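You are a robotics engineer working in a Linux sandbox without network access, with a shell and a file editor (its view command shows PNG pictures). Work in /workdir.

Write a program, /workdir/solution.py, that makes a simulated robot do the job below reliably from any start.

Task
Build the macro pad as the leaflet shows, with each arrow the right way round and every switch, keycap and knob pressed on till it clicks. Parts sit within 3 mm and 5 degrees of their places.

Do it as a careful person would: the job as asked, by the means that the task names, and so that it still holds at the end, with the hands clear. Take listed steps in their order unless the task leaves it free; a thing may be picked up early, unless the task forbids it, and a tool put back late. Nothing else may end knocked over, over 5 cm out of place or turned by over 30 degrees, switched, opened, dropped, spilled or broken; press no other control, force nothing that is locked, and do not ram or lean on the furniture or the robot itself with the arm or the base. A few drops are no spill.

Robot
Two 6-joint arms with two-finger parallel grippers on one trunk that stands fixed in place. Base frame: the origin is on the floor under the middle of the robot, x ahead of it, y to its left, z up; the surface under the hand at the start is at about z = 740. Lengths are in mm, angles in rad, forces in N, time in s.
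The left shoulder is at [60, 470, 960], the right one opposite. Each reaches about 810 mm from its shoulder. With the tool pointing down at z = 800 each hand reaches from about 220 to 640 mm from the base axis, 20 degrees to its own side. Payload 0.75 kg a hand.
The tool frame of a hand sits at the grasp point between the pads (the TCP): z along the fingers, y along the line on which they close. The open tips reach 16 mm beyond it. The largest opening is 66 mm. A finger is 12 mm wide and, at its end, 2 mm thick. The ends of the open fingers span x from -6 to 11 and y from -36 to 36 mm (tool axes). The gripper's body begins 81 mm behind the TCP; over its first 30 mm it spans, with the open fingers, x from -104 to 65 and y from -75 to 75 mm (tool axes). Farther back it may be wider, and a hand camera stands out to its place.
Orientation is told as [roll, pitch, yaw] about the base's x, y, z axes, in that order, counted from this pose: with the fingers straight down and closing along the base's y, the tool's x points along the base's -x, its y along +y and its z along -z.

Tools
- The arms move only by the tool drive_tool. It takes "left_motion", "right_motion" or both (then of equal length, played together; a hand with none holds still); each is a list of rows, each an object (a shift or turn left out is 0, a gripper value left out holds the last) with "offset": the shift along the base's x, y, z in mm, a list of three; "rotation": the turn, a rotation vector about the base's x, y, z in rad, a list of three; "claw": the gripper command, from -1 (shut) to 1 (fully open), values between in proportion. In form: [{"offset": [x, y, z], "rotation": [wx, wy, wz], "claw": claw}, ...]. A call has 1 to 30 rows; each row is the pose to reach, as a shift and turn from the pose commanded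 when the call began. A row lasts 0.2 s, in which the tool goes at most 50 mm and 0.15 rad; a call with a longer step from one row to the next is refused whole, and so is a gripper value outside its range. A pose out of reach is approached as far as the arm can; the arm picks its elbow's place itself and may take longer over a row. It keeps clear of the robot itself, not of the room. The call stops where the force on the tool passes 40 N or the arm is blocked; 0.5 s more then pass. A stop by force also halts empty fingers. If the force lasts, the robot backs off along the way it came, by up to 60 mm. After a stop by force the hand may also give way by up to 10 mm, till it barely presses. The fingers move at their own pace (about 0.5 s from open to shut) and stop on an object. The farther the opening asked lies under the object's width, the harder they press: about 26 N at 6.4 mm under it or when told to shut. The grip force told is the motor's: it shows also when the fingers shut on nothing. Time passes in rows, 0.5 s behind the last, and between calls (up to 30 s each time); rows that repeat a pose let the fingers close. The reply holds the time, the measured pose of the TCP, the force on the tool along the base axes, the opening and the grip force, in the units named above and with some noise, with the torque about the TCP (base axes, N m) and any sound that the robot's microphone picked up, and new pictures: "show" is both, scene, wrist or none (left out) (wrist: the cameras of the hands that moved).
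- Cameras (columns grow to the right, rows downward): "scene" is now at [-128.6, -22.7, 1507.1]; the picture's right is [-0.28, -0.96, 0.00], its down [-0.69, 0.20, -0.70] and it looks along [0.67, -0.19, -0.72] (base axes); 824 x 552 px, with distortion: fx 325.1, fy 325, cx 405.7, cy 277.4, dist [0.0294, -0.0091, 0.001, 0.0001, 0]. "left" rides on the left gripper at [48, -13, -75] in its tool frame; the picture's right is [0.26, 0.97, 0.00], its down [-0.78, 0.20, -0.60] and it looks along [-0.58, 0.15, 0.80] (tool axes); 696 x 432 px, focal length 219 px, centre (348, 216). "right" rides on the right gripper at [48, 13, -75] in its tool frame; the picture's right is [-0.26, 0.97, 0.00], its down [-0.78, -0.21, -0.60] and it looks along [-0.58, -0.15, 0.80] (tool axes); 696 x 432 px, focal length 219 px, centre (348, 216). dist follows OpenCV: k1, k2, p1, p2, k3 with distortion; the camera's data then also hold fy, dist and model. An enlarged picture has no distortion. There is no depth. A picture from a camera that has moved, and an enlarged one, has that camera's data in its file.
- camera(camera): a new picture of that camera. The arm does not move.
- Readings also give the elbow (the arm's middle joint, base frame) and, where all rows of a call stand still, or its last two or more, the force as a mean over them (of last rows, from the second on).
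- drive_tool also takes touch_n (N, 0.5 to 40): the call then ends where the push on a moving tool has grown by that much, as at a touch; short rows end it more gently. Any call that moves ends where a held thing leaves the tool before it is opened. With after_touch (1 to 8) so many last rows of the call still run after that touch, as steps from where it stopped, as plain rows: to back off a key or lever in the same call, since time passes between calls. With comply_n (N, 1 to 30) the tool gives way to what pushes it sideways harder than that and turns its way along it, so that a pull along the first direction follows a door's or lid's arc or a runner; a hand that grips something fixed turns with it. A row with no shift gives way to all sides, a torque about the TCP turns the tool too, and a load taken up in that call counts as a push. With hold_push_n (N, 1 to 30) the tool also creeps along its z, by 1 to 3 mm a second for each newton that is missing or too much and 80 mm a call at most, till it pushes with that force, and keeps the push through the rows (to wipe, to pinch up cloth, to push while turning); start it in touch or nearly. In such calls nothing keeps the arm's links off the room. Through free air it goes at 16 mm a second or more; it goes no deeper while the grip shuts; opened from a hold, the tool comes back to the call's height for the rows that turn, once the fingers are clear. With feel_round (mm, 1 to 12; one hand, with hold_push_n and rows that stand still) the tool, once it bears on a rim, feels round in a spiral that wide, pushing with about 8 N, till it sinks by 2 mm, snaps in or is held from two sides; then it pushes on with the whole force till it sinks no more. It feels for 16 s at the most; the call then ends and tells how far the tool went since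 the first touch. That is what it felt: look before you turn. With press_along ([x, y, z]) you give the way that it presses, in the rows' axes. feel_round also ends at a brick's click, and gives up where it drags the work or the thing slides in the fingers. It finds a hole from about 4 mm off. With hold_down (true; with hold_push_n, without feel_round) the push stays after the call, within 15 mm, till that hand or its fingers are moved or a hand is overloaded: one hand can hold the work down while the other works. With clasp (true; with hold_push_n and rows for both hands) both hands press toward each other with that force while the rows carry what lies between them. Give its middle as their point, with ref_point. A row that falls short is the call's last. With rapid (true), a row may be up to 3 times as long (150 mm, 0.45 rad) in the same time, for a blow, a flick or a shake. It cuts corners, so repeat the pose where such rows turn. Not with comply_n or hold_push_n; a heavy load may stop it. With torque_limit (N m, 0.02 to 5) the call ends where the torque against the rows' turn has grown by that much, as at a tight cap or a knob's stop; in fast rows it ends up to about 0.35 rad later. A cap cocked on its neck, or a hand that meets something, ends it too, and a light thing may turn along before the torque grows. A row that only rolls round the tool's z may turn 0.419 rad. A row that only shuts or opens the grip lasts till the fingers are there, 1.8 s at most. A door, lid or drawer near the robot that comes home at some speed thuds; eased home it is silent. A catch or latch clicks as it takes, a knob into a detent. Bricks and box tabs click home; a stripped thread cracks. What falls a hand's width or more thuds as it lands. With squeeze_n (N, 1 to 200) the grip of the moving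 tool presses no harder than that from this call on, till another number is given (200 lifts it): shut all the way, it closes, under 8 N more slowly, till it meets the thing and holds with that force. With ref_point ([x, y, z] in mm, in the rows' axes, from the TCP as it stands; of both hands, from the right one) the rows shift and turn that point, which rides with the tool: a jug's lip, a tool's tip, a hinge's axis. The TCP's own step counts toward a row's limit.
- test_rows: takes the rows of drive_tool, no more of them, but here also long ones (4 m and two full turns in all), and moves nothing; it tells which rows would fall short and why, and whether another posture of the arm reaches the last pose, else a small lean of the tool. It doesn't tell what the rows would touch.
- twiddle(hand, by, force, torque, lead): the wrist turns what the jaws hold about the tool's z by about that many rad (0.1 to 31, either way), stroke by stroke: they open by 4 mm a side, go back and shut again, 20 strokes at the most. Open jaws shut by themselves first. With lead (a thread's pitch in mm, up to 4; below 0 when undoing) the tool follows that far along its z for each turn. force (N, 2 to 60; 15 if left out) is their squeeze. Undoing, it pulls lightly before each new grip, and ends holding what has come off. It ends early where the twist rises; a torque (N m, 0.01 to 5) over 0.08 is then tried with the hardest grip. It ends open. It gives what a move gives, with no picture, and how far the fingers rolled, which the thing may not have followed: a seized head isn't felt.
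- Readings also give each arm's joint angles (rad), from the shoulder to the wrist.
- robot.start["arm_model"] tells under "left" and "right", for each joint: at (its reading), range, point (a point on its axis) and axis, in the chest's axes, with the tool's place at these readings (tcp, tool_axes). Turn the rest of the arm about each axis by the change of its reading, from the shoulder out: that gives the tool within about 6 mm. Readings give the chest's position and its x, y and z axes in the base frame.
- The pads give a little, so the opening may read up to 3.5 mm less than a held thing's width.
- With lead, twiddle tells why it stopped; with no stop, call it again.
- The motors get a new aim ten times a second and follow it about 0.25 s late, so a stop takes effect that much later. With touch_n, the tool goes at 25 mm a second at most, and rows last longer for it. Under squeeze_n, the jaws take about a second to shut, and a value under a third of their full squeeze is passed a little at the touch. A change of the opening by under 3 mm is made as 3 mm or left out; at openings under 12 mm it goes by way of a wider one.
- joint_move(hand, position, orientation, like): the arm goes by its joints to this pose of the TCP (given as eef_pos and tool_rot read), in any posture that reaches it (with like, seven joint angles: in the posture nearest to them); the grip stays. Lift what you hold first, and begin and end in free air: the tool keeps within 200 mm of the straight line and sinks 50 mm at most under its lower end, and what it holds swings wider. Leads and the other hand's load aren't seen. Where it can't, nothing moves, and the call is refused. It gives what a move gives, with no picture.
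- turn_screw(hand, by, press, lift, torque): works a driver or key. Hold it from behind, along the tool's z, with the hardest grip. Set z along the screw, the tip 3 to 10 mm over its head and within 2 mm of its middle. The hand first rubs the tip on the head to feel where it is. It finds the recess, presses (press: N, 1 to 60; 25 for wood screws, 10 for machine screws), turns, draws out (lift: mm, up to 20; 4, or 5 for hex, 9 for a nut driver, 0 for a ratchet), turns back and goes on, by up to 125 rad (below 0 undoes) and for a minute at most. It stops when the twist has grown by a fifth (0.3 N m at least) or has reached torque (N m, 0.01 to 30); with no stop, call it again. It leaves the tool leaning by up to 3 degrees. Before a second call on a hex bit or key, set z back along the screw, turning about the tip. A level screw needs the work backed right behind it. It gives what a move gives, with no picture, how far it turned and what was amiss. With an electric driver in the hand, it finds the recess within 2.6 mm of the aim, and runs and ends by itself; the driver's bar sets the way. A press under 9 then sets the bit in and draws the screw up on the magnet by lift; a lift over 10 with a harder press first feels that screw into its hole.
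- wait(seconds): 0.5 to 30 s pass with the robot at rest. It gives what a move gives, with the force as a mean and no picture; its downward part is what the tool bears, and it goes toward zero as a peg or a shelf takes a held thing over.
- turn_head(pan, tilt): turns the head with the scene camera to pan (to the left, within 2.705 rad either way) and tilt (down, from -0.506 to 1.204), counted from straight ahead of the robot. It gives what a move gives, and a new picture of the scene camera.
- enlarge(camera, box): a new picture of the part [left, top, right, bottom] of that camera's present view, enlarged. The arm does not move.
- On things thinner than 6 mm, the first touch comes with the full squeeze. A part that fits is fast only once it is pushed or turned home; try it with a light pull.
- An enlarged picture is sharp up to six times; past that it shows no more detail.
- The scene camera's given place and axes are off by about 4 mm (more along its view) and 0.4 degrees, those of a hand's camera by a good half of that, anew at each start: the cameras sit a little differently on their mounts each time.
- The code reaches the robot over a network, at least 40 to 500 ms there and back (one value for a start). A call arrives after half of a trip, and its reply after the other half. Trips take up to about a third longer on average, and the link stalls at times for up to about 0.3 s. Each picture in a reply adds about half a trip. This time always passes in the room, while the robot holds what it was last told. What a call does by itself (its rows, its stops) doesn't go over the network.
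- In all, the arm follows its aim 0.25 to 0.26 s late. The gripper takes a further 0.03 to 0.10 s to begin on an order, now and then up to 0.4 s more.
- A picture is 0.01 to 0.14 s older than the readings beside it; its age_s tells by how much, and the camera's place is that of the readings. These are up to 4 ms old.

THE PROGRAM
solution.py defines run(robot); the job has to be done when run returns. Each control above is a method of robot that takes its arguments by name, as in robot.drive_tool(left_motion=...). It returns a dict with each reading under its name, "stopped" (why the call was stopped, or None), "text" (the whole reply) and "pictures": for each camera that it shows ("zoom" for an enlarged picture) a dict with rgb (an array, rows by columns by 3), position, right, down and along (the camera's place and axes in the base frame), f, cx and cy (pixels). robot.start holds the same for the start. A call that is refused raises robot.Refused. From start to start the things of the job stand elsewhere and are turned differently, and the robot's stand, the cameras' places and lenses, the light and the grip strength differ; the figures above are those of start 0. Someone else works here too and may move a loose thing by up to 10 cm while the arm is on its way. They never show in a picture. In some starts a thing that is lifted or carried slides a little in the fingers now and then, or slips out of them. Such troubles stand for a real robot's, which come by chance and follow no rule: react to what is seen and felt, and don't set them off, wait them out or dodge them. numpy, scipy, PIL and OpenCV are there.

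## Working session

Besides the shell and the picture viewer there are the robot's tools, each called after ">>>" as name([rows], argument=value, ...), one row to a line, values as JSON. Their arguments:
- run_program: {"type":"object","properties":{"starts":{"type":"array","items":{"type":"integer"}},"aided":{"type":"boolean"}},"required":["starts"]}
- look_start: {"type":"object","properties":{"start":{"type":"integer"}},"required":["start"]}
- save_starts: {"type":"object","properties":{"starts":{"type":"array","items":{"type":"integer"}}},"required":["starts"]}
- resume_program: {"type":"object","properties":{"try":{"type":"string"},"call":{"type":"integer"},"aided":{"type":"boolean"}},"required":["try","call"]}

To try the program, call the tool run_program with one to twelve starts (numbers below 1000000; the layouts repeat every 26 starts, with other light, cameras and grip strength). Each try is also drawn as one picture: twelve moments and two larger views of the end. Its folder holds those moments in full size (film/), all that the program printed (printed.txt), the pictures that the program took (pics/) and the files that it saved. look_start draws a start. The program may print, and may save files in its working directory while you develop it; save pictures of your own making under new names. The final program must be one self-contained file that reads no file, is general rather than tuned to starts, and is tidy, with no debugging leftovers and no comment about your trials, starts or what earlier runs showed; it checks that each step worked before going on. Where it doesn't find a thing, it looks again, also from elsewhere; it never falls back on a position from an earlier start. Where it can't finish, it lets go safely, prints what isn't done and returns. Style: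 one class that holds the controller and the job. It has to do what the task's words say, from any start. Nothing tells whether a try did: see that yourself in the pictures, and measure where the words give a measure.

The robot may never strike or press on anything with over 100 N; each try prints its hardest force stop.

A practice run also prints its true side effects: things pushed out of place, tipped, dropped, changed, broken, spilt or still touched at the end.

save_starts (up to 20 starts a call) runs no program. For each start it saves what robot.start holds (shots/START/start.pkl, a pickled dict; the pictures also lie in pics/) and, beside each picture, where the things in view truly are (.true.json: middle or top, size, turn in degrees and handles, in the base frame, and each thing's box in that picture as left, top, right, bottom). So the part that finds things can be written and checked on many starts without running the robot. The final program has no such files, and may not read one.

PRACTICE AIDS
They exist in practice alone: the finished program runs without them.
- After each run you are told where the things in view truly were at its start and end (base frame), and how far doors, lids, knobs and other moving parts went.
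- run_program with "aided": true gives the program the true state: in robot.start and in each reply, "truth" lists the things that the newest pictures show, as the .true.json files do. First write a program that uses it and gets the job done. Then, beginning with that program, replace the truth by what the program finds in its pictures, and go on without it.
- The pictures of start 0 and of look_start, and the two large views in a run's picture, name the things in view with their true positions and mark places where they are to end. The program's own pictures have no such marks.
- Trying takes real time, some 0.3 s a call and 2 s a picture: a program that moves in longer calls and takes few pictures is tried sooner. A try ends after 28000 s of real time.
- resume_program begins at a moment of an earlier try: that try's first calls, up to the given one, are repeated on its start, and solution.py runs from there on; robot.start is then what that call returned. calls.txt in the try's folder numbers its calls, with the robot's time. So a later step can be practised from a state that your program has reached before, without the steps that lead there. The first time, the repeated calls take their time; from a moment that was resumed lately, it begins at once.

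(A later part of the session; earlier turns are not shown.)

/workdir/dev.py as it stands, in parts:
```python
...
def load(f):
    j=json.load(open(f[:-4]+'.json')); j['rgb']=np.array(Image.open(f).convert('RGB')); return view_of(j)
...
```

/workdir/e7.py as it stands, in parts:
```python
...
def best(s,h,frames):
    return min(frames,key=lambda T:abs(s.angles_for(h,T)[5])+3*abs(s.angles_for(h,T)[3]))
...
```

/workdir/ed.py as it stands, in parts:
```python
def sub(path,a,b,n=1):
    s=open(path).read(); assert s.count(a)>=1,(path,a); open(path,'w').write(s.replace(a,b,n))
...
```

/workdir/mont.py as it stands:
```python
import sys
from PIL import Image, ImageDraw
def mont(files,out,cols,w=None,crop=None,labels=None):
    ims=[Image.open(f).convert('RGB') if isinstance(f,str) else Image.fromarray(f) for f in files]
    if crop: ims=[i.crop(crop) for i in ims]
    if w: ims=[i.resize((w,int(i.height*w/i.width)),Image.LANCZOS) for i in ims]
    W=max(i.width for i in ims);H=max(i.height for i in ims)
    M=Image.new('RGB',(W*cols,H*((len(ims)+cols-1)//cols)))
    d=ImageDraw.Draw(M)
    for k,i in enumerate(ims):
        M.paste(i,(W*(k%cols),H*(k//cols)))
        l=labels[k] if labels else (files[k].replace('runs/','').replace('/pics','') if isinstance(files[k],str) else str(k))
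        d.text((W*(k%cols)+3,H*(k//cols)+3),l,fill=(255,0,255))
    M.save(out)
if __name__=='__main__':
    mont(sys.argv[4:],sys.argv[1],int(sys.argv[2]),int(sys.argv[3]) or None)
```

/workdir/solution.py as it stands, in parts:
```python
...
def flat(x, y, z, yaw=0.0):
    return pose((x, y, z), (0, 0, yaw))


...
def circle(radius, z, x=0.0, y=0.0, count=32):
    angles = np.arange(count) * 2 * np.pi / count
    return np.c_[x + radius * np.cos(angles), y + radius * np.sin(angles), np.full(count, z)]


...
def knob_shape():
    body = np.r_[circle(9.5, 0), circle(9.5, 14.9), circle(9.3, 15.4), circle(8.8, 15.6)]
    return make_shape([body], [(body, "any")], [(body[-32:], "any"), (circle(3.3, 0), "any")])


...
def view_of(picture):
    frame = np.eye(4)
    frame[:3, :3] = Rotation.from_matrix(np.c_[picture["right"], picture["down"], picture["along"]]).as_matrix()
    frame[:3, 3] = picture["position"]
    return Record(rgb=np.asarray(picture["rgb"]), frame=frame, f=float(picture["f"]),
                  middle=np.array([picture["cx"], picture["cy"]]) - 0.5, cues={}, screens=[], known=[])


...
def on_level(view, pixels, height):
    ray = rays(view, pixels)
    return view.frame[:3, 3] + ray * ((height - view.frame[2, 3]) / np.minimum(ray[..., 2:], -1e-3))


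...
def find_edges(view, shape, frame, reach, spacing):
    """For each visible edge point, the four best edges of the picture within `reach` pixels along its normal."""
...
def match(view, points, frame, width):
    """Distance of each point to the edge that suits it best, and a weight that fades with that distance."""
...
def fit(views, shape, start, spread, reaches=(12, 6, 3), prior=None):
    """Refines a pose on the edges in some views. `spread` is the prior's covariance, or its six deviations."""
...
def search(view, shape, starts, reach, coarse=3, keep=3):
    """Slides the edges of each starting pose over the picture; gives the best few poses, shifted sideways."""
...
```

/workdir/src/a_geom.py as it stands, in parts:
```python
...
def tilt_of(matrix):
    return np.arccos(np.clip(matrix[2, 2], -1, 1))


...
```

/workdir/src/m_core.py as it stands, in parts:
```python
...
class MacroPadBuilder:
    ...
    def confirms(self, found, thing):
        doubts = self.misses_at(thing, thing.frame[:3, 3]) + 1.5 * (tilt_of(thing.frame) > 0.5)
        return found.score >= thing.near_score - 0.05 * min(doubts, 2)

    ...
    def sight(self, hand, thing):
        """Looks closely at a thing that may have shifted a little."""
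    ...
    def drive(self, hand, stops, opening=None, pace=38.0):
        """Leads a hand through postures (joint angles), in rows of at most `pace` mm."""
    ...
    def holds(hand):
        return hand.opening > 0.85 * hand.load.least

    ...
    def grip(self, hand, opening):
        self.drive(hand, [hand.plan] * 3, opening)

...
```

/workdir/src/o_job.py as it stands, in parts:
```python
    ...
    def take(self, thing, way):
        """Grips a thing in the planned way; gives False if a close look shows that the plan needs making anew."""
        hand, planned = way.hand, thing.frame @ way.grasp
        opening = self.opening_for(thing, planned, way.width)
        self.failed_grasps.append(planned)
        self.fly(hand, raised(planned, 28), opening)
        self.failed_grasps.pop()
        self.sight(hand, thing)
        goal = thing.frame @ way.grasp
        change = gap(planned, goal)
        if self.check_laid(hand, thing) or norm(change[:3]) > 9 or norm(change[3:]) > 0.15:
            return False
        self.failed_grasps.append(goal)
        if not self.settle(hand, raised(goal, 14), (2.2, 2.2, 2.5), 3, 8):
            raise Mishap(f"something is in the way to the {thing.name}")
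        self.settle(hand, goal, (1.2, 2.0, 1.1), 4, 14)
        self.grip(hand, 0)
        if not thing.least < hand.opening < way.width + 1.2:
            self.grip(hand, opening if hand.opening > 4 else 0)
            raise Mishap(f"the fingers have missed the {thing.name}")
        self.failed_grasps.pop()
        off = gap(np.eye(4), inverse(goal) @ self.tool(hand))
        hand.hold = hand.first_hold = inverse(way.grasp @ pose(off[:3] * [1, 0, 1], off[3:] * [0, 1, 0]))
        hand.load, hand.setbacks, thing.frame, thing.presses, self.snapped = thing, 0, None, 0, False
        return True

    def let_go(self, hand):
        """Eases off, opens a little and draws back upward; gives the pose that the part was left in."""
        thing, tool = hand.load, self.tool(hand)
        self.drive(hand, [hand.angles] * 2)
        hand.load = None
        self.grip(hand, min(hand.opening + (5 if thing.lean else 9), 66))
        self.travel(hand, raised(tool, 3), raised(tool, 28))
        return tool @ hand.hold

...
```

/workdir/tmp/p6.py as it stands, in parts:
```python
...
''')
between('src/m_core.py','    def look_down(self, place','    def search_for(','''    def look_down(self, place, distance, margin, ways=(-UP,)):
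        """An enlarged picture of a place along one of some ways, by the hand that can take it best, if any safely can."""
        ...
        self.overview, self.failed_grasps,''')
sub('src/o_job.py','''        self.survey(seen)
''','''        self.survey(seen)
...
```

View /workdir/runs/044_start1040/film.png

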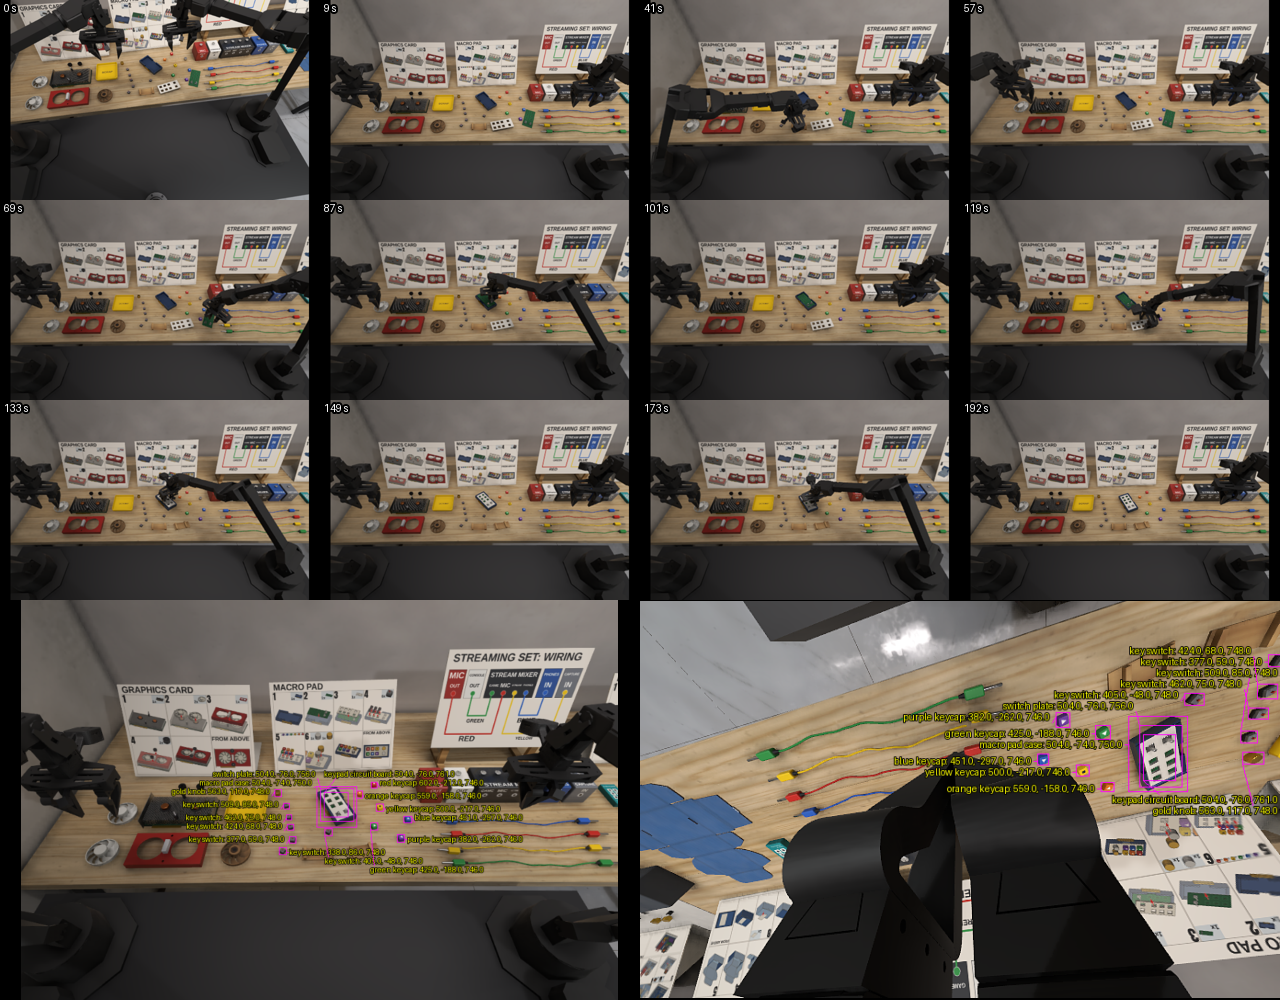

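```bash
cd /workdir && grep -n "def move_pad" -A 36 solution.py | tail -26; ls runs/044_start1040/film runs/044_start1040/pics | tail -30; cat tmp/fm.py
```

```text
1830-        stops = [self.bearing(hand, step.frame @ inverse(hand.hold), pull) for step in passage[1:]]
1831-        self.drive(hand, stops + stops[-1:] * 2, pace=12)
1832-        self.leave_on_bench(hand)
1833-        self.loosen(self.pad, [5, 5, 0, 0, 0, 0.1])
1834-        self.sight(hand, self.pad)
1835-        self.station = self.pad.frame
1836-
1837-    def seat_for(self, hand):
1838-        """The pose on its seat that suits a held part best, in the pad's frame, and what it costs."""
1839-        thing = hand.load
1840-        seats = thing.seat @ np.array([flat(x, y, 0, yaw) for x, y, yaw in all_round(thing.symmetry)])
1841-        tools = self.pad.frame @ seats @ inverse(hand.hold)
1842-        cost = 1.5 * strain(hand.arm, tools, thing.lean, 0.5) + self.neighbour_costs(thing, tools)
1843-        return seats[cost.argmin()], cost.min()
1844-
1845-    def blind_share(self, hand, tool):
1846-        """How much of the pad's rim a hand's camera could not see from a pose, past the fingers and their load."""
1847-        view = Record(frame=tool @ hand.mount, f=hand.lens.f, middle=hand.lens.middle, rgb=hand.lens.rgb)
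1848-        corners = apply(self.pad.frame, rectangle(132, 64, CASE_RIM))
1849-        rim = np.linspace(corners, np.roll(corners, 1, 0), 8, endpoint=False).reshape(-1, 3)
1850-        screens = placed(finger_solids(hand.opening, 0.8), tool) + placed(hand.load.shape.solids, tool @ hand.hold)
1851-        return np.mean(hidden(rim, view.frame[:3, 3], screens) | ~inside(view, project(view, rim)))
1852-
1853-    def hover(self, hand, height, aside=0.0):
1854-        """Holds a part over its seat, or about so far beside it, and measures both; gives the seat's pose."""
1855-        offsets = [(0, 0), (0, 1), (0, -1)] + list(itertools.product((-0.8, 0.8), (-0.8, 0, 0.8)))
075_zoom.json
075_zoom.png
079_zoom.json
079_zoom.png
085_zoom.json
085_zoom.png
087_zoom.json
087_zoom.png
089_zoom.json
089_zoom.png
099_zoom.json
099_zoom.png
100_zoom.json
100_zoom.png
103_scene.json
103_scene.png
104_zoom.json
104_zoom.png
105_zoom.json
105_zoom.png
106_zoom.json
106_zoom.png
107_zoom.json
107_zoom.png
108_zoom.json
108_zoom.png
109_zoom.json
109_zoom.png
112_zoom.json
112_zoom.png
import sys,os
run=sys.argv[1];fs=[]
for a in sys.argv[2:]:
    p=a.split(':');fs.append(f'runs/{run}_start{p[0]}/fit_{int(p[1]):04d}_{p[2] if len(p)>2 else 0}.jpg')
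os.system('python3 mont.py tmp/m.png %d %d '%((3,560) if len(fs)>4 else (2,696))+' '.join(fs))
```

View /workdir/runs/044_start1045/film.png

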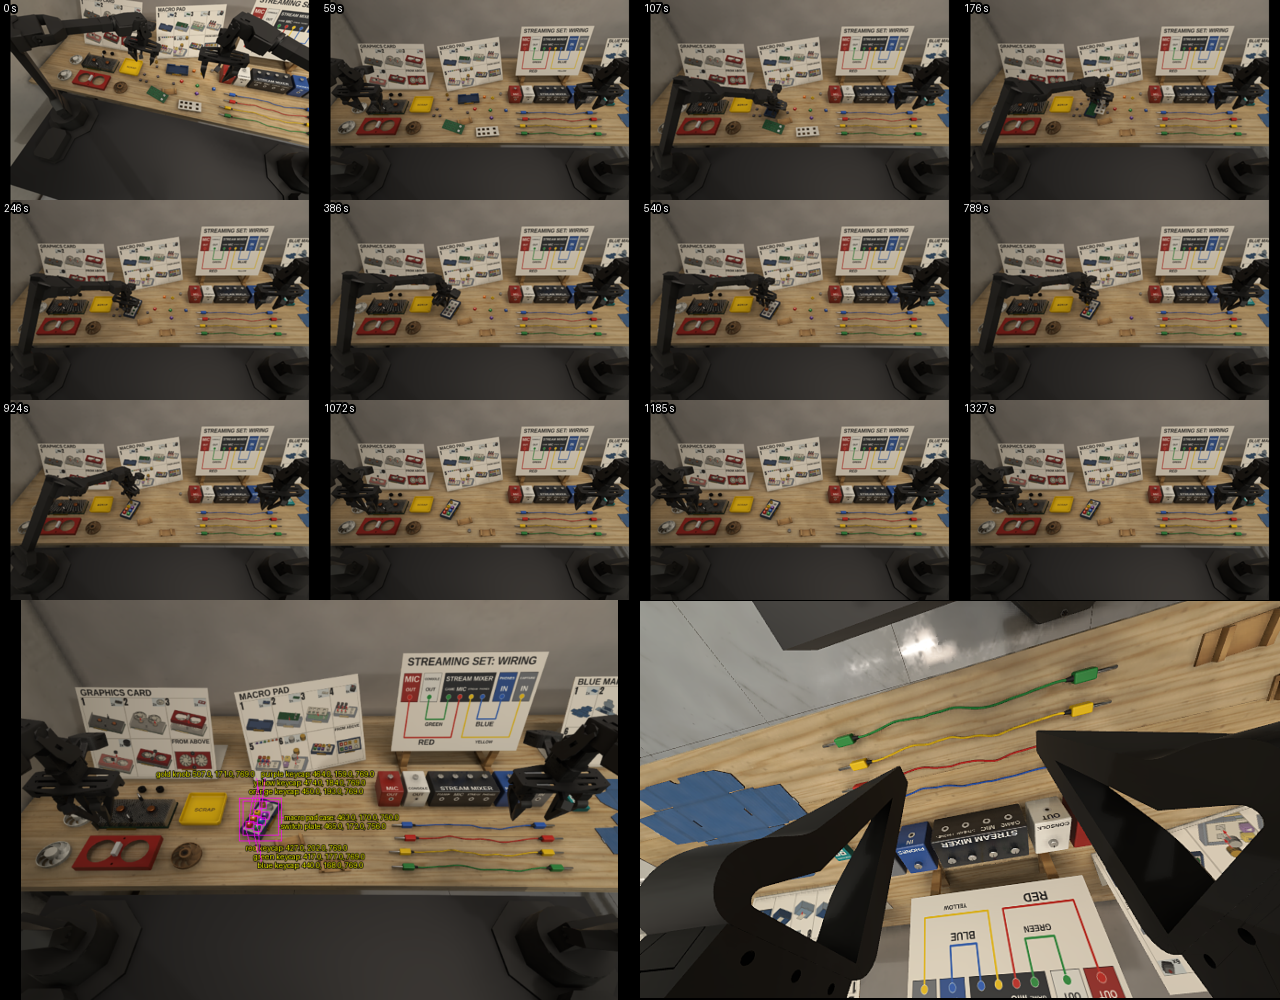

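```bash
cd /workdir && cat mont.py; ls runs/044_start1045/ ; python3 - <<'E'
import glob,json,os
fs=sorted(glob.glob('runs/044_start1045/pics/*.json'))
print(len(fs))
for f in fs[-90:]:
    d=json.load(open(f))
    p=[round(x) for x in d['position']]
    if p[2]<1400: print(os.path.basename(f),p,round(d['f']))
E
```

```text
import sys
from PIL import Image, ImageDraw
def mont(files,out,cols,w=None,crop=None,labels=None):
    ims=[Image.open(f).convert('RGB') if isinstance(f,str) else Image.fromarray(f) for f in files]
    if crop: ims=[i.crop(crop) for i in ims]
    if w: ims=[i.resize((w,int(i.height*w/i.width)),Image.LANCZOS) for i in ims]
    W=max(i.width for i in ims);H=max(i.height for i in ims)
    M=Image.new('RGB',(W*cols,H*((len(ims)+cols-1)//cols)))
    d=ImageDraw.Draw(M)
    for k,i in enumerate(ims):
        M.paste(i,(W*(k%cols),H*(k//cols)))
        l=labels[k] if labels else (files[k].replace('runs/','').replace('/pics','') if isinstance(files[k],str) else str(k))
        d.text((W*(k%cols)+3,H*(k//cols)+3),l,fill=(255,0,255))
    M.save(out)
if __name__=='__main__':
    mont(sys.argv[4:],sys.argv[1],int(sys.argv[2]),int(sys.argv[3]) or None)
calls.txt
film
film.png
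pics
printed.txt
solution.py
180
371_zoom.json [285, 8, 832] 1088
381_zoom.json [367, 95, 859] 1155
387_zoom.json [377, 188, 885] 1105
388_zoom.json [377, 188, 885] 428
400_zoom.json [494, -133, 835] 1168
405_zoom.json [243, 41, 825] 1088
412_zoom.json [299, 34, 867] 1168
418_zoom.json [434, 197, 884] 1097
419_zoom.json [434, 197, 884] 343
431_zoom.json [372, -25, 853] 1240
438_zoom.json [301, -15, 842] 1074
446_zoom.json [302, 94, 866] 1173
453_zoom.json [422, 170, 886] 1105
454_zoom.json [422, 170, 886] 334
465_zoom.json [528, 241, 851] 1183
471_zoom.json [522, 248, 872] 1040
472_zoom.json [522, 248, 872] 421
485_zoom.json [472, 202, 892] 410
494_zoom.json [516, -99, 811] 1023
508_zoom.json [397, -180, 912] 1164
510_zoom.json [371, -191, 856] 1074
515_zoom.json [280, 1, 842] 1017
523_zoom.json [304, 88, 908] 1173
526_zoom.json [216, 106, 863] 1182
528_zoom.json [287, 83, 872] 1315
543_zoom.json [341, 31, 913] 1191
548_zoom.json [268, 81, 861] 1105
562_zoom.json [342, 30, 912] 1183
567_zoom.json [268, 81, 861] 1105
581_zoom.json [342, 31, 913] 1191
586_zoom.json [269, 81, 861] 1101
600_zoom.json [342, 31, 913] 1191
605_zoom.json [268, 81, 860] 1101
619_zoom.json [342, 30, 911] 1173
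624_zoom.json [269, 81, 861] 1105
638_zoom.json [341, 31, 913] 1183
643_zoom.json [268, 81, 861] 1105
657_zoom.json [342, 30, 911] 1173
662_zoom.json [306, 116, 860] 1097
667_zoom.json [508, 215, 880] 1037
668_zoom.json [508, 215, 880] 383
```

```bash
cd /workdir/runs/044_start1045/pics && python3 /workdir/mont.py /workdir/tmp/m.png 4 400 508_zoom.png 510_zoom.png 515_zoom.png 523_zoom.png 526_zoom.png 528_zoom.png 543_zoom.png 548_zoom.png 562_zoom.png 567_zoom.png 657_zoom.png 662_zoom.png
```

```text
(no output)
```

View /workdir/tmp/m.png

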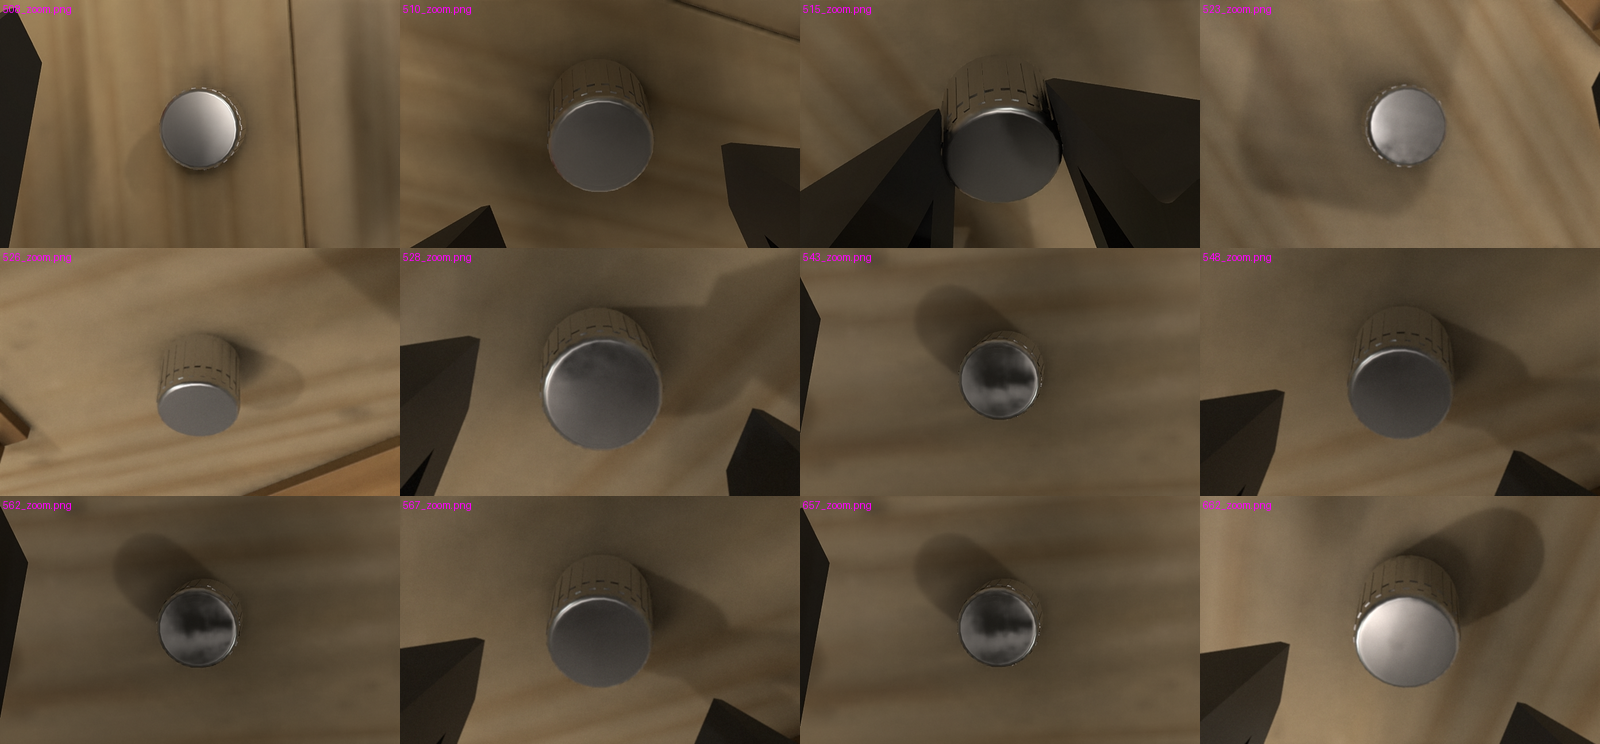

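```bash
cd /workdir && cat dev.py | head -50; cat > tmp/t12.py <<'E'
import sys,json,numpy as np,cv2
from PIL import Image
sys.path.insert(0,'/workdir')
import solution as S
from mont import mont
def view(run,n):
    d=json.load(open(f'runs/{run}/pics/{n:03d}_zoom.json')); d['rgb']=np.array(Image.open(f'runs/{run}/pics/{n:03d}_zoom.png').convert('RGB'))
    return S.view_of(d)
sh=S.knob_shape(); ims=[];lab=[]
for n in (510,528,548,567,586,662):
    v=view('044_start1045',n)
    c=np.array(v.rgb.shape[1::-1])/2
    p=S.on_level(v,c,748.); best=None
    for dz in (-8,-4,0,4,8):
        st=S.flat(p[0],p[1],740+dz)
        for s in S.search(v,sh,[st],80,3,2):
            f=S.fit([v],sh,s,[4,4,4,0.03,0.03,0.1],(18,9,5,3))
            if best is None or f.score>best.score: best=f
    print(n,round(best.score,3),best.count,best.frame[:3,3].round(1))
    im=v.rgb.copy(); pts=S.find_edges(v,sh,best.frame,3,4.0); w=S.match(v,pts,best.frame,2.0)[1]
    for q,ww in zip(pts.pixels,w): cv2.circle(im,tuple(np.rint(q).astype(int).tolist()),1,(int(255*(1-ww)),int(255*ww),0),-1)
    ims.append(im);lab.append(f'{n} {best.score:.2f}')
mont(ims,'tmp/m.png',3,520,labels=lab)
E
python3 tmp/t12.py
```

```text
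import json,glob,pickle,os,sys,numpy as np,cv2
from PIL import Image
from mont import mont
np.set_printoptions(precision=3,suppress=True,linewidth=170)
for _f in sorted(glob.glob('/workdir/src/[a-l]_*.py')): exec(compile(open(_f).read(),_f,'exec'))
def load(f):
    j=json.load(open(f[:-4]+'.json')); j['rgb']=np.array(Image.open(f).convert('RGB')); return view_of(j)
def draw(view,shape,frame,img=None,col=(0,255,255),sp=5):
    img=view.rgb.copy() if img is None else img
    p=edge_points(view,shape,frame,sp)
    for u in project(view,apply(frame,p.local)): cv2.circle(img,(int(u[0]*16),int(u[1]*16)),12,col,-1,cv2.LINE_AA,4)
    return img
def run_data(run):
    calls=[int(l.split()[0]) for l in open(run+'/calls.txt') if 'enlarge' in l and l[0].isdigit()]
    pics=dict(zip(calls,sorted(glob.glob(run+'/pics/*_zoom.png'),key=lambda f:int(os.path.basename(f).split('_')[0]))))
    T={};F={}
    if os.path.exists(run+'/truth.jsonl'):
        for l in open(run+'/truth.jsonl'): n,t=json.loads(l);T[n]=t
    for l in open(run+'/fits.jsonl'): r=json.loads(l);F.setdefault(r[0],[]).append(r[1:])
    return pics,F,T
import types;_m=types.ModuleType('padmod');_m.Record=Record;Record.__module__='padmod';sys.modules['padmod']=_m
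510 0.53 296 [ 423.8 -168.8  740.3]
528 0.422 337 [312.6  61.6 743.2]
548 0.358 300 [314.8  64.6 741.3]
567 0.352 300 [314.4  64.7 742. ]
586 0.356 300 [314.6  64.6 741.7]
662 0.372 290 [316.5  59.9 740.4]
```

View /workdir/tmp/m.png

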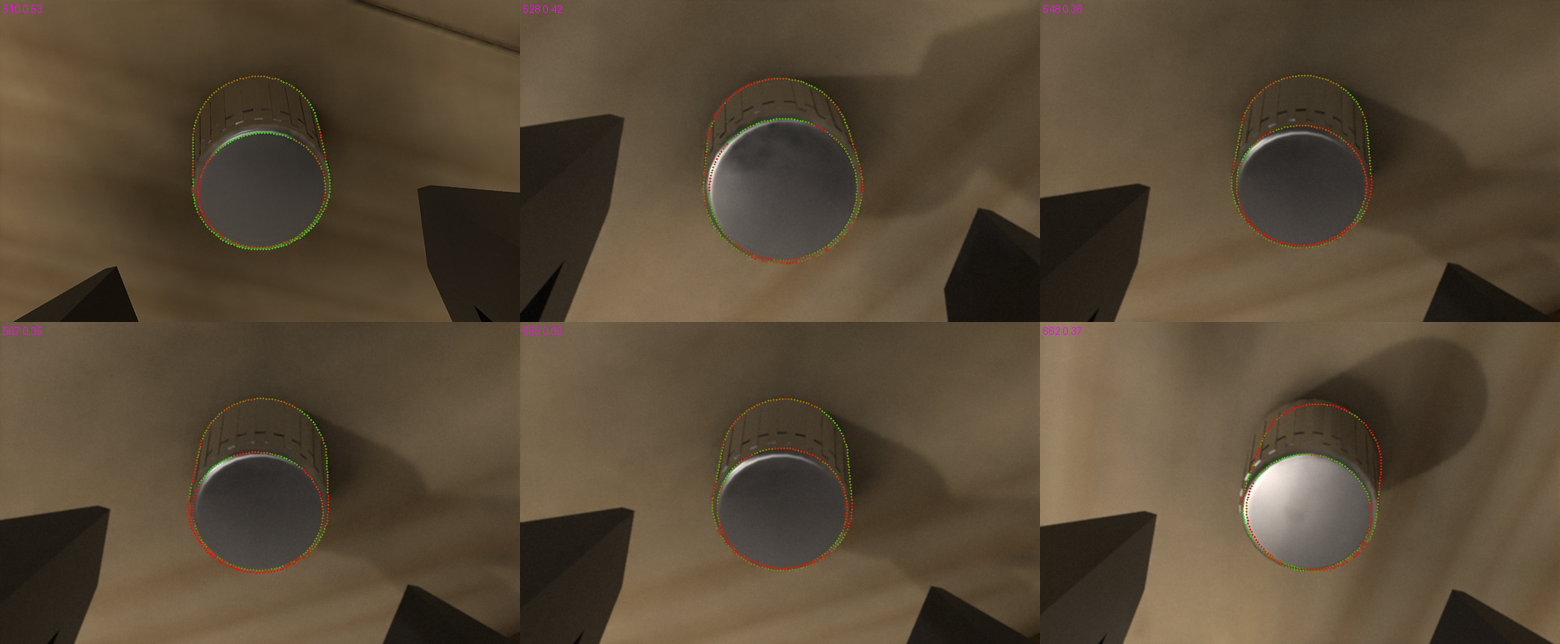

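```bash
cd /workdir && cat ed.py e20.py mk.sh; cp -r src src_v11; cat > tmp/p9.py <<'E'
import sys; sys.path.insert(0,'/workdir')
from ed import sub
sub('src/o_job.py','''        self.drive(hand, [hand.angles] * 2)
        hand.load = None
        self.grip(''','''        if self.holds(hand):
            self.drive(hand, [hand.angles] * 2)
        hand.load = None
        self.grip(''')
sub('src/o_job.py','''        self.failed_grasps.pop()
        self.sight(hand, thing)
''','''        self.sight(hand, thing)
        self.failed_grasps.pop()
''')
sub('src/m_core.py','1.5 * (tilt_of(thing.frame) > 0.5)','1.5 * (thing.checked or tilt_of(thing.frame) > 0.5)')
E
python3 tmp/p9.py && diff -r src_v11 src
```

```text
def sub(path,a,b,n=1):
    s=open(path).read(); assert s.count(a)>=1,(path,a); open(path,'w').write(s.replace(a,b,n))
def between(path,a,b,new):
    s=open(path).read(); i=s.index(a); j=len(s) if b is None else s.index(b,i+1); open(path,'w').write(s[:i]+new+s[j:])
class XQ(XP):
    "lets some parts fall on their way to the pad"
    def build_in(s,h):
        if not hasattr(s,'plan'):
            s.luck=np.random.default_rng(int(s.pad.frame[0,3]*100))
            s.plan={int(s.luck.integers(15,17)),int(s.luck.integers(9,15)),int(s.luck.integers(3,9)),int(s.luck.integers(1,3))};log('PLAN',s.plan)
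        n=len(s.remaining())
        if n in s.plan:
            s.plan.discard(n);t=h.load;seat,_=s.seat_for(h);goal=raised(s.pad.frame@seat,t.drop+20 if t.lean else 40)@inverse(h.hold)
            way=s.way_across(h,goal);share=1 if t.lean and s.luck.random()<0.6 else s.luck.uniform(0.2,0.9)
            s.drive(h,way[:max(int(share*len(way)),1)]);log(s.at(),'DROP',t.name,round(share,2),s.tool(h)[:3,3].round());s.tries=getattr(s,'tries',[])+['('+t.kind+' drop)']
            h.load=None;s.drive(h,[h.plan]*2,min(h.opening+6,66));h.load=t;s.grip(h,0)
        super().build_in(h)
#!/bin/bash
# mk.sh [stop expression on s] [checkpoint file]
cd /workdir
cat src/[a-z]_*.py xp.py > solution.py
if [ -n "$1" ]; then echo "XP.STOP=lambda s:$1" >> solution.py; fi
if [ -n "$2" ]; then echo "BLOBS=['$(base64 -w0 $2)']" >> solution.py; fi
python3 -m py_compile solution.py
diff -r src_v11/m_core.py src/m_core.py
227c227
<         doubts = self.misses_at(thing, thing.frame[:3, 3]) + 1.5 * (tilt_of(thing.frame) > 0.5)
---
>         doubts = self.misses_at(thing, thing.frame[:3, 3]) + 1.5 * (thing.checked or tilt_of(thing.frame) > 0.5)
diff -r src_v11/o_job.py src/o_job.py
10d9
<         self.failed_grasps.pop()
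11a11
>         self.failed_grasps.pop()
33c33,34
<         self.drive(hand, [hand.angles] * 2)
---
>         if self.holds(hand):
>             self.drive(hand, [hand.angles] * 2)
```

```bash
cd /workdir && ./mk.sh && tail -5 solution.py
```

```text
    try: s.run()
    except StopIteration: pass
    except Exception:
        import traceback;print(traceback.format_exc()[-900:])
    print(''.join(getattr(s,'tries',[])),'real',round(time.time()-s.robot.t0))
```

>>> run_program(starts=[1040,1045,1048], aided=true)

```text
start 1040: the program ran to its end; ended at 1045 s after 536 calls; force stops 0; side effects: none; picture: runs/045_start1040/film.png
truly, at the start (base frame, mm): macro pad case middle [520.0, -60.0, 750.0], turned -145.0 degrees; keypad circuit board middle [389.0, -315.0, 749.0], turned 157.0 degrees; switch plate middle [338.0, -146.0, 756.0], turned -78.0 degrees; key switch middle [338.0, 86.0, 748.0], turned -123.0 degrees; red keycap middle [602.0, -212.0, 746.0], turned -87.0 degrees; key switch middle [377.0, 59.0, 748.0], turned -100.0 degrees; orange keycap middle [559.0, -158.0, 746.0], turned 74.0 degrees; key switch middle [462.0, 75.0, 748.0], turned -88.0 degrees; yellow keycap middle [500.0, -217.0, 746.0], turned 22.0 degrees; key switch middle [405.0, -48.0, 748.0], turned -119.0 degrees; green keycap middle [425.0, -188.0, 746.0], turned -156.0 degrees; key switch middle [509.0, 85.0, 748.0], turned -72.0 degrees; blue keycap middle [451.0, -297.0, 746.0], turned 90.0 degrees; key switch middle [424.0, 68.0, 748.0], turned -70.0 degrees; purple keycap middle [382.0, -262.0, 746.0], turned 100.0 degrees; gold knob middle [563.0, 117.0, 748.0], turned 20.0 degrees
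truly, at the end (base frame, mm): macro pad case middle [444.0, -113.0, 750.0], turned -175.0 degrees; keypad circuit board middle [445.0, -115.0, 761.0], turned -175.0 degrees; switch plate middle [445.0, -115.0, 756.0], turned -175.0 degrees; key switch middle [440.0, -102.0, 762.0], turned -85.0 degrees; red keycap middle [492.0, -125.0, 769.0], turned -86.0 degrees; key switch middle [489.0, -98.0, 762.0], turned -176.0 degrees; orange keycap middle [467.0, -127.0, 769.0], turned -174.0 degrees; key switch middle [467.0, -127.0, 762.0], turned -85.0 degrees; yellow keycap middle [442.0, -129.0, 769.0], turned 5.0 degrees; key switch middle [465.0, -100.0, 762.0], turned -175.0 degrees; green keycap middle [489.0, -98.0, 769.0], turned -175.0 degrees; key switch middle [492.0, -125.0, 762.0], turned -85.0 degrees; blue keycap middle [465.0, -100.0, 769.0], turned -174.0 degrees; key switch middle [442.0, -129.0, 762.0], turned -174.0 degrees; purple keycap middle [440.0, -102.0, 769.0], turned -175.0 degrees; gold knob middle [406.0, -132.0, 769.0], turned 136.0 degrees
Trouble: stopped in row 11 (right hand): the held thing left the tool; the commanded pose is now the measured one
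Trouble: the plate is not where it was
Trouble: the hand does not get to its place
Trouble: stopped in row 11 (right hand): the held thing left the tool; the commanded pose is now the measured one
The macro pad is built.
B+P-P-P-P+s+s+s+s+s+s+c+c+c+c+c+c+k+k+ real 1601

start 1045: the program ran to its end; ended at 1041 s after 495 calls; force stops 0; side effects: none; picture: runs/045_start1045/film.png
truly, at the start (base frame, mm): macro pad case middle [550.0, 64.0, 750.0], turned -84.0 degrees; keypad circuit board middle [336.0, 143.0, 757.0], turned -111.0 degrees; switch plate middle [304.0, -51.0, 756.0], turned -85.0 degrees; key switch middle [420.0, 270.0, 748.0], turned -100.0 degrees; red keycap middle [472.0, 21.0, 746.0], turned 58.0 degrees; key switch middle [442.0, 66.0, 748.0], turned -75.0 degrees; orange keycap middle [574.0, -42.0, 746.0], turned 167.0 degrees; key switch middle [418.0, 232.0, 748.0], turned -86.0 degrees; yellow keycap middle [565.0, -97.0, 746.0], turned -141.0 degrees; key switch middle [553.0, 199.0, 748.0], turned -93.0 degrees; green keycap middle [461.0, -77.0, 746.0], turned 138.0 degrees; key switch middle [469.0, 260.0, 748.0], turned -114.0 degrees; blue keycap middle [460.0, -174.0, 746.0], turned -170.0 degrees; key switch middle [473.0, 172.0, 748.0], turned -61.0 degrees; purple keycap middle [403.0, -80.0, 746.0], turned 129.0 degrees; gold knob middle [591.0, 212.0, 748.0], turned -32.0 degrees
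truly, at the end (base frame, mm): macro pad case middle [463.0, 169.0, 750.0], turned -20.0 degrees; keypad circuit board middle [464.0, 171.0, 761.0], turned -20.0 degrees; switch plate middle [464.0, 171.0, 756.0], turned -20.0 degrees; key switch middle [440.0, 166.0, 762.0], turned -18.0 degrees; red keycap middle [426.0, 200.0, 769.0], turned -110.0 degrees; key switch middle [426.0, 200.0, 762.0], turned -19.0 degrees; orange keycap middle [449.0, 191.0, 769.0], turned -19.0 degrees; key switch middle [417.0, 174.0, 762.0], turned -109.0 degrees; yellow keycap middle [473.0, 183.0, 769.0], turned -109.0 degrees; key switch middle [449.0, 191.0, 762.0], turned 161.0 degrees; green keycap middle [417.0, 174.0, 769.0], turned -20.0 degrees; key switch middle [464.0, 157.0, 762.0], turned 161.0 degrees; blue keycap middle [440.0, 166.0, 769.0], turned -20.0 degrees; key switch middle [473.0, 183.0, 762.0], turned -111.0 degrees; purple keycap middle [464.0, 157.0, 769.0], turned -19.0 degrees; gold knob middle [507.0, 171.0, 769.0], turned -125.0 degrees
Trouble: the silver is not where it was
The macro pad is built.
B+P+s+s+s+s+s+s+c+c+c+c+c+c+k-!k+ real 1551

start 1048: the program ran to its end; ended at 813 s after 397 calls; force stops 0; side effects: none; picture: runs/045_start1048/film.png
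truly, at the start (base frame, mm): macro pad case middle [509.0, 13.0, 750.0], turned -56.0 degrees; keypad circuit board middle [336.0, 199.0, 760.0], turned 179.0 degrees; switch plate middle [318.0, -128.0, 756.0], turned -112.0 degrees; key switch middle [321.0, 185.0, 748.0], turned -49.0 degrees; red keycap middle [623.0, -69.0, 746.0], turned 158.0 degrees; key switch middle [367.0, 14.0, 748.0], turned -67.0 degrees; orange keycap middle [456.0, -107.0, 746.0], turned 65.0 degrees; key switch middle [394.0, 55.0, 748.0], turned -68.0 degrees; yellow keycap middle [468.0, -159.0, 746.0], turned -23.0 degrees; key switch middle [445.0, 137.0, 748.0], turned -58.0 degrees; green keycap middle [418.0, -151.0, 746.0], turned -120.0 degrees; key switch middle [428.0, 180.0, 748.0], turned -57.0 degrees; blue keycap middle [525.0, -96.0, 746.0], turned 48.0 degrees; key switch middle [610.0, 25.0, 748.0], turned -58.0 degrees; purple keycap middle [412.0, -245.0, 746.0], turned 139.0 degrees; gold knob middle [600.0, 147.0, 748.0], turned 149.0 degrees
truly, at the end (base frame, mm): macro pad case middle [406.0, -20.0, 750.0], turned -15.0 degrees; keypad circuit board middle [407.0, -18.0, 761.0], turned -15.0 degrees; switch plate middle [407.0, -18.0, 756.0], turned -15.0 degrees; key switch middle [359.0, -19.0, 762.0], turned 75.0 degrees; red keycap middle [366.0, 7.0, 769.0], turned 74.0 degrees; key switch middle [383.0, -26.0, 762.0], turned -106.0 degrees; orange keycap middle [390.0, 0.0, 769.0], turned -16.0 degrees; key switch middle [407.0, -32.0, 762.0], turned -14.0 degrees; yellow keycap middle [414.0, -6.0, 769.0], turned -15.0 degrees; key switch middle [366.0, 7.0, 762.0], turned -104.0 degrees; green keycap middle [359.0, -19.0, 769.0], turned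 -15.0 degrees; key switch middle [414.0, -6.0, 762.0], turned -104.0 degrees; blue keycap middle [383.0, -26.0, 769.0], turned -16.0 degrees; key switch middle [390.0, 0.0, 762.0], turned -106.0 degrees; purple keycap middle [407.0, -32.0, 769.0], turned -15.0 degrees; gold knob middle [449.0, -16.0, 769.0], turned 87.0 degrees
Trouble: stopped in row 6 (right hand): the held thing left the tool; the commanded pose is now the measured one
The macro pad is built.
B-B+P+s+s+s+s+s+s+c+c+c+c+c+c+k+k+ real 1242
```

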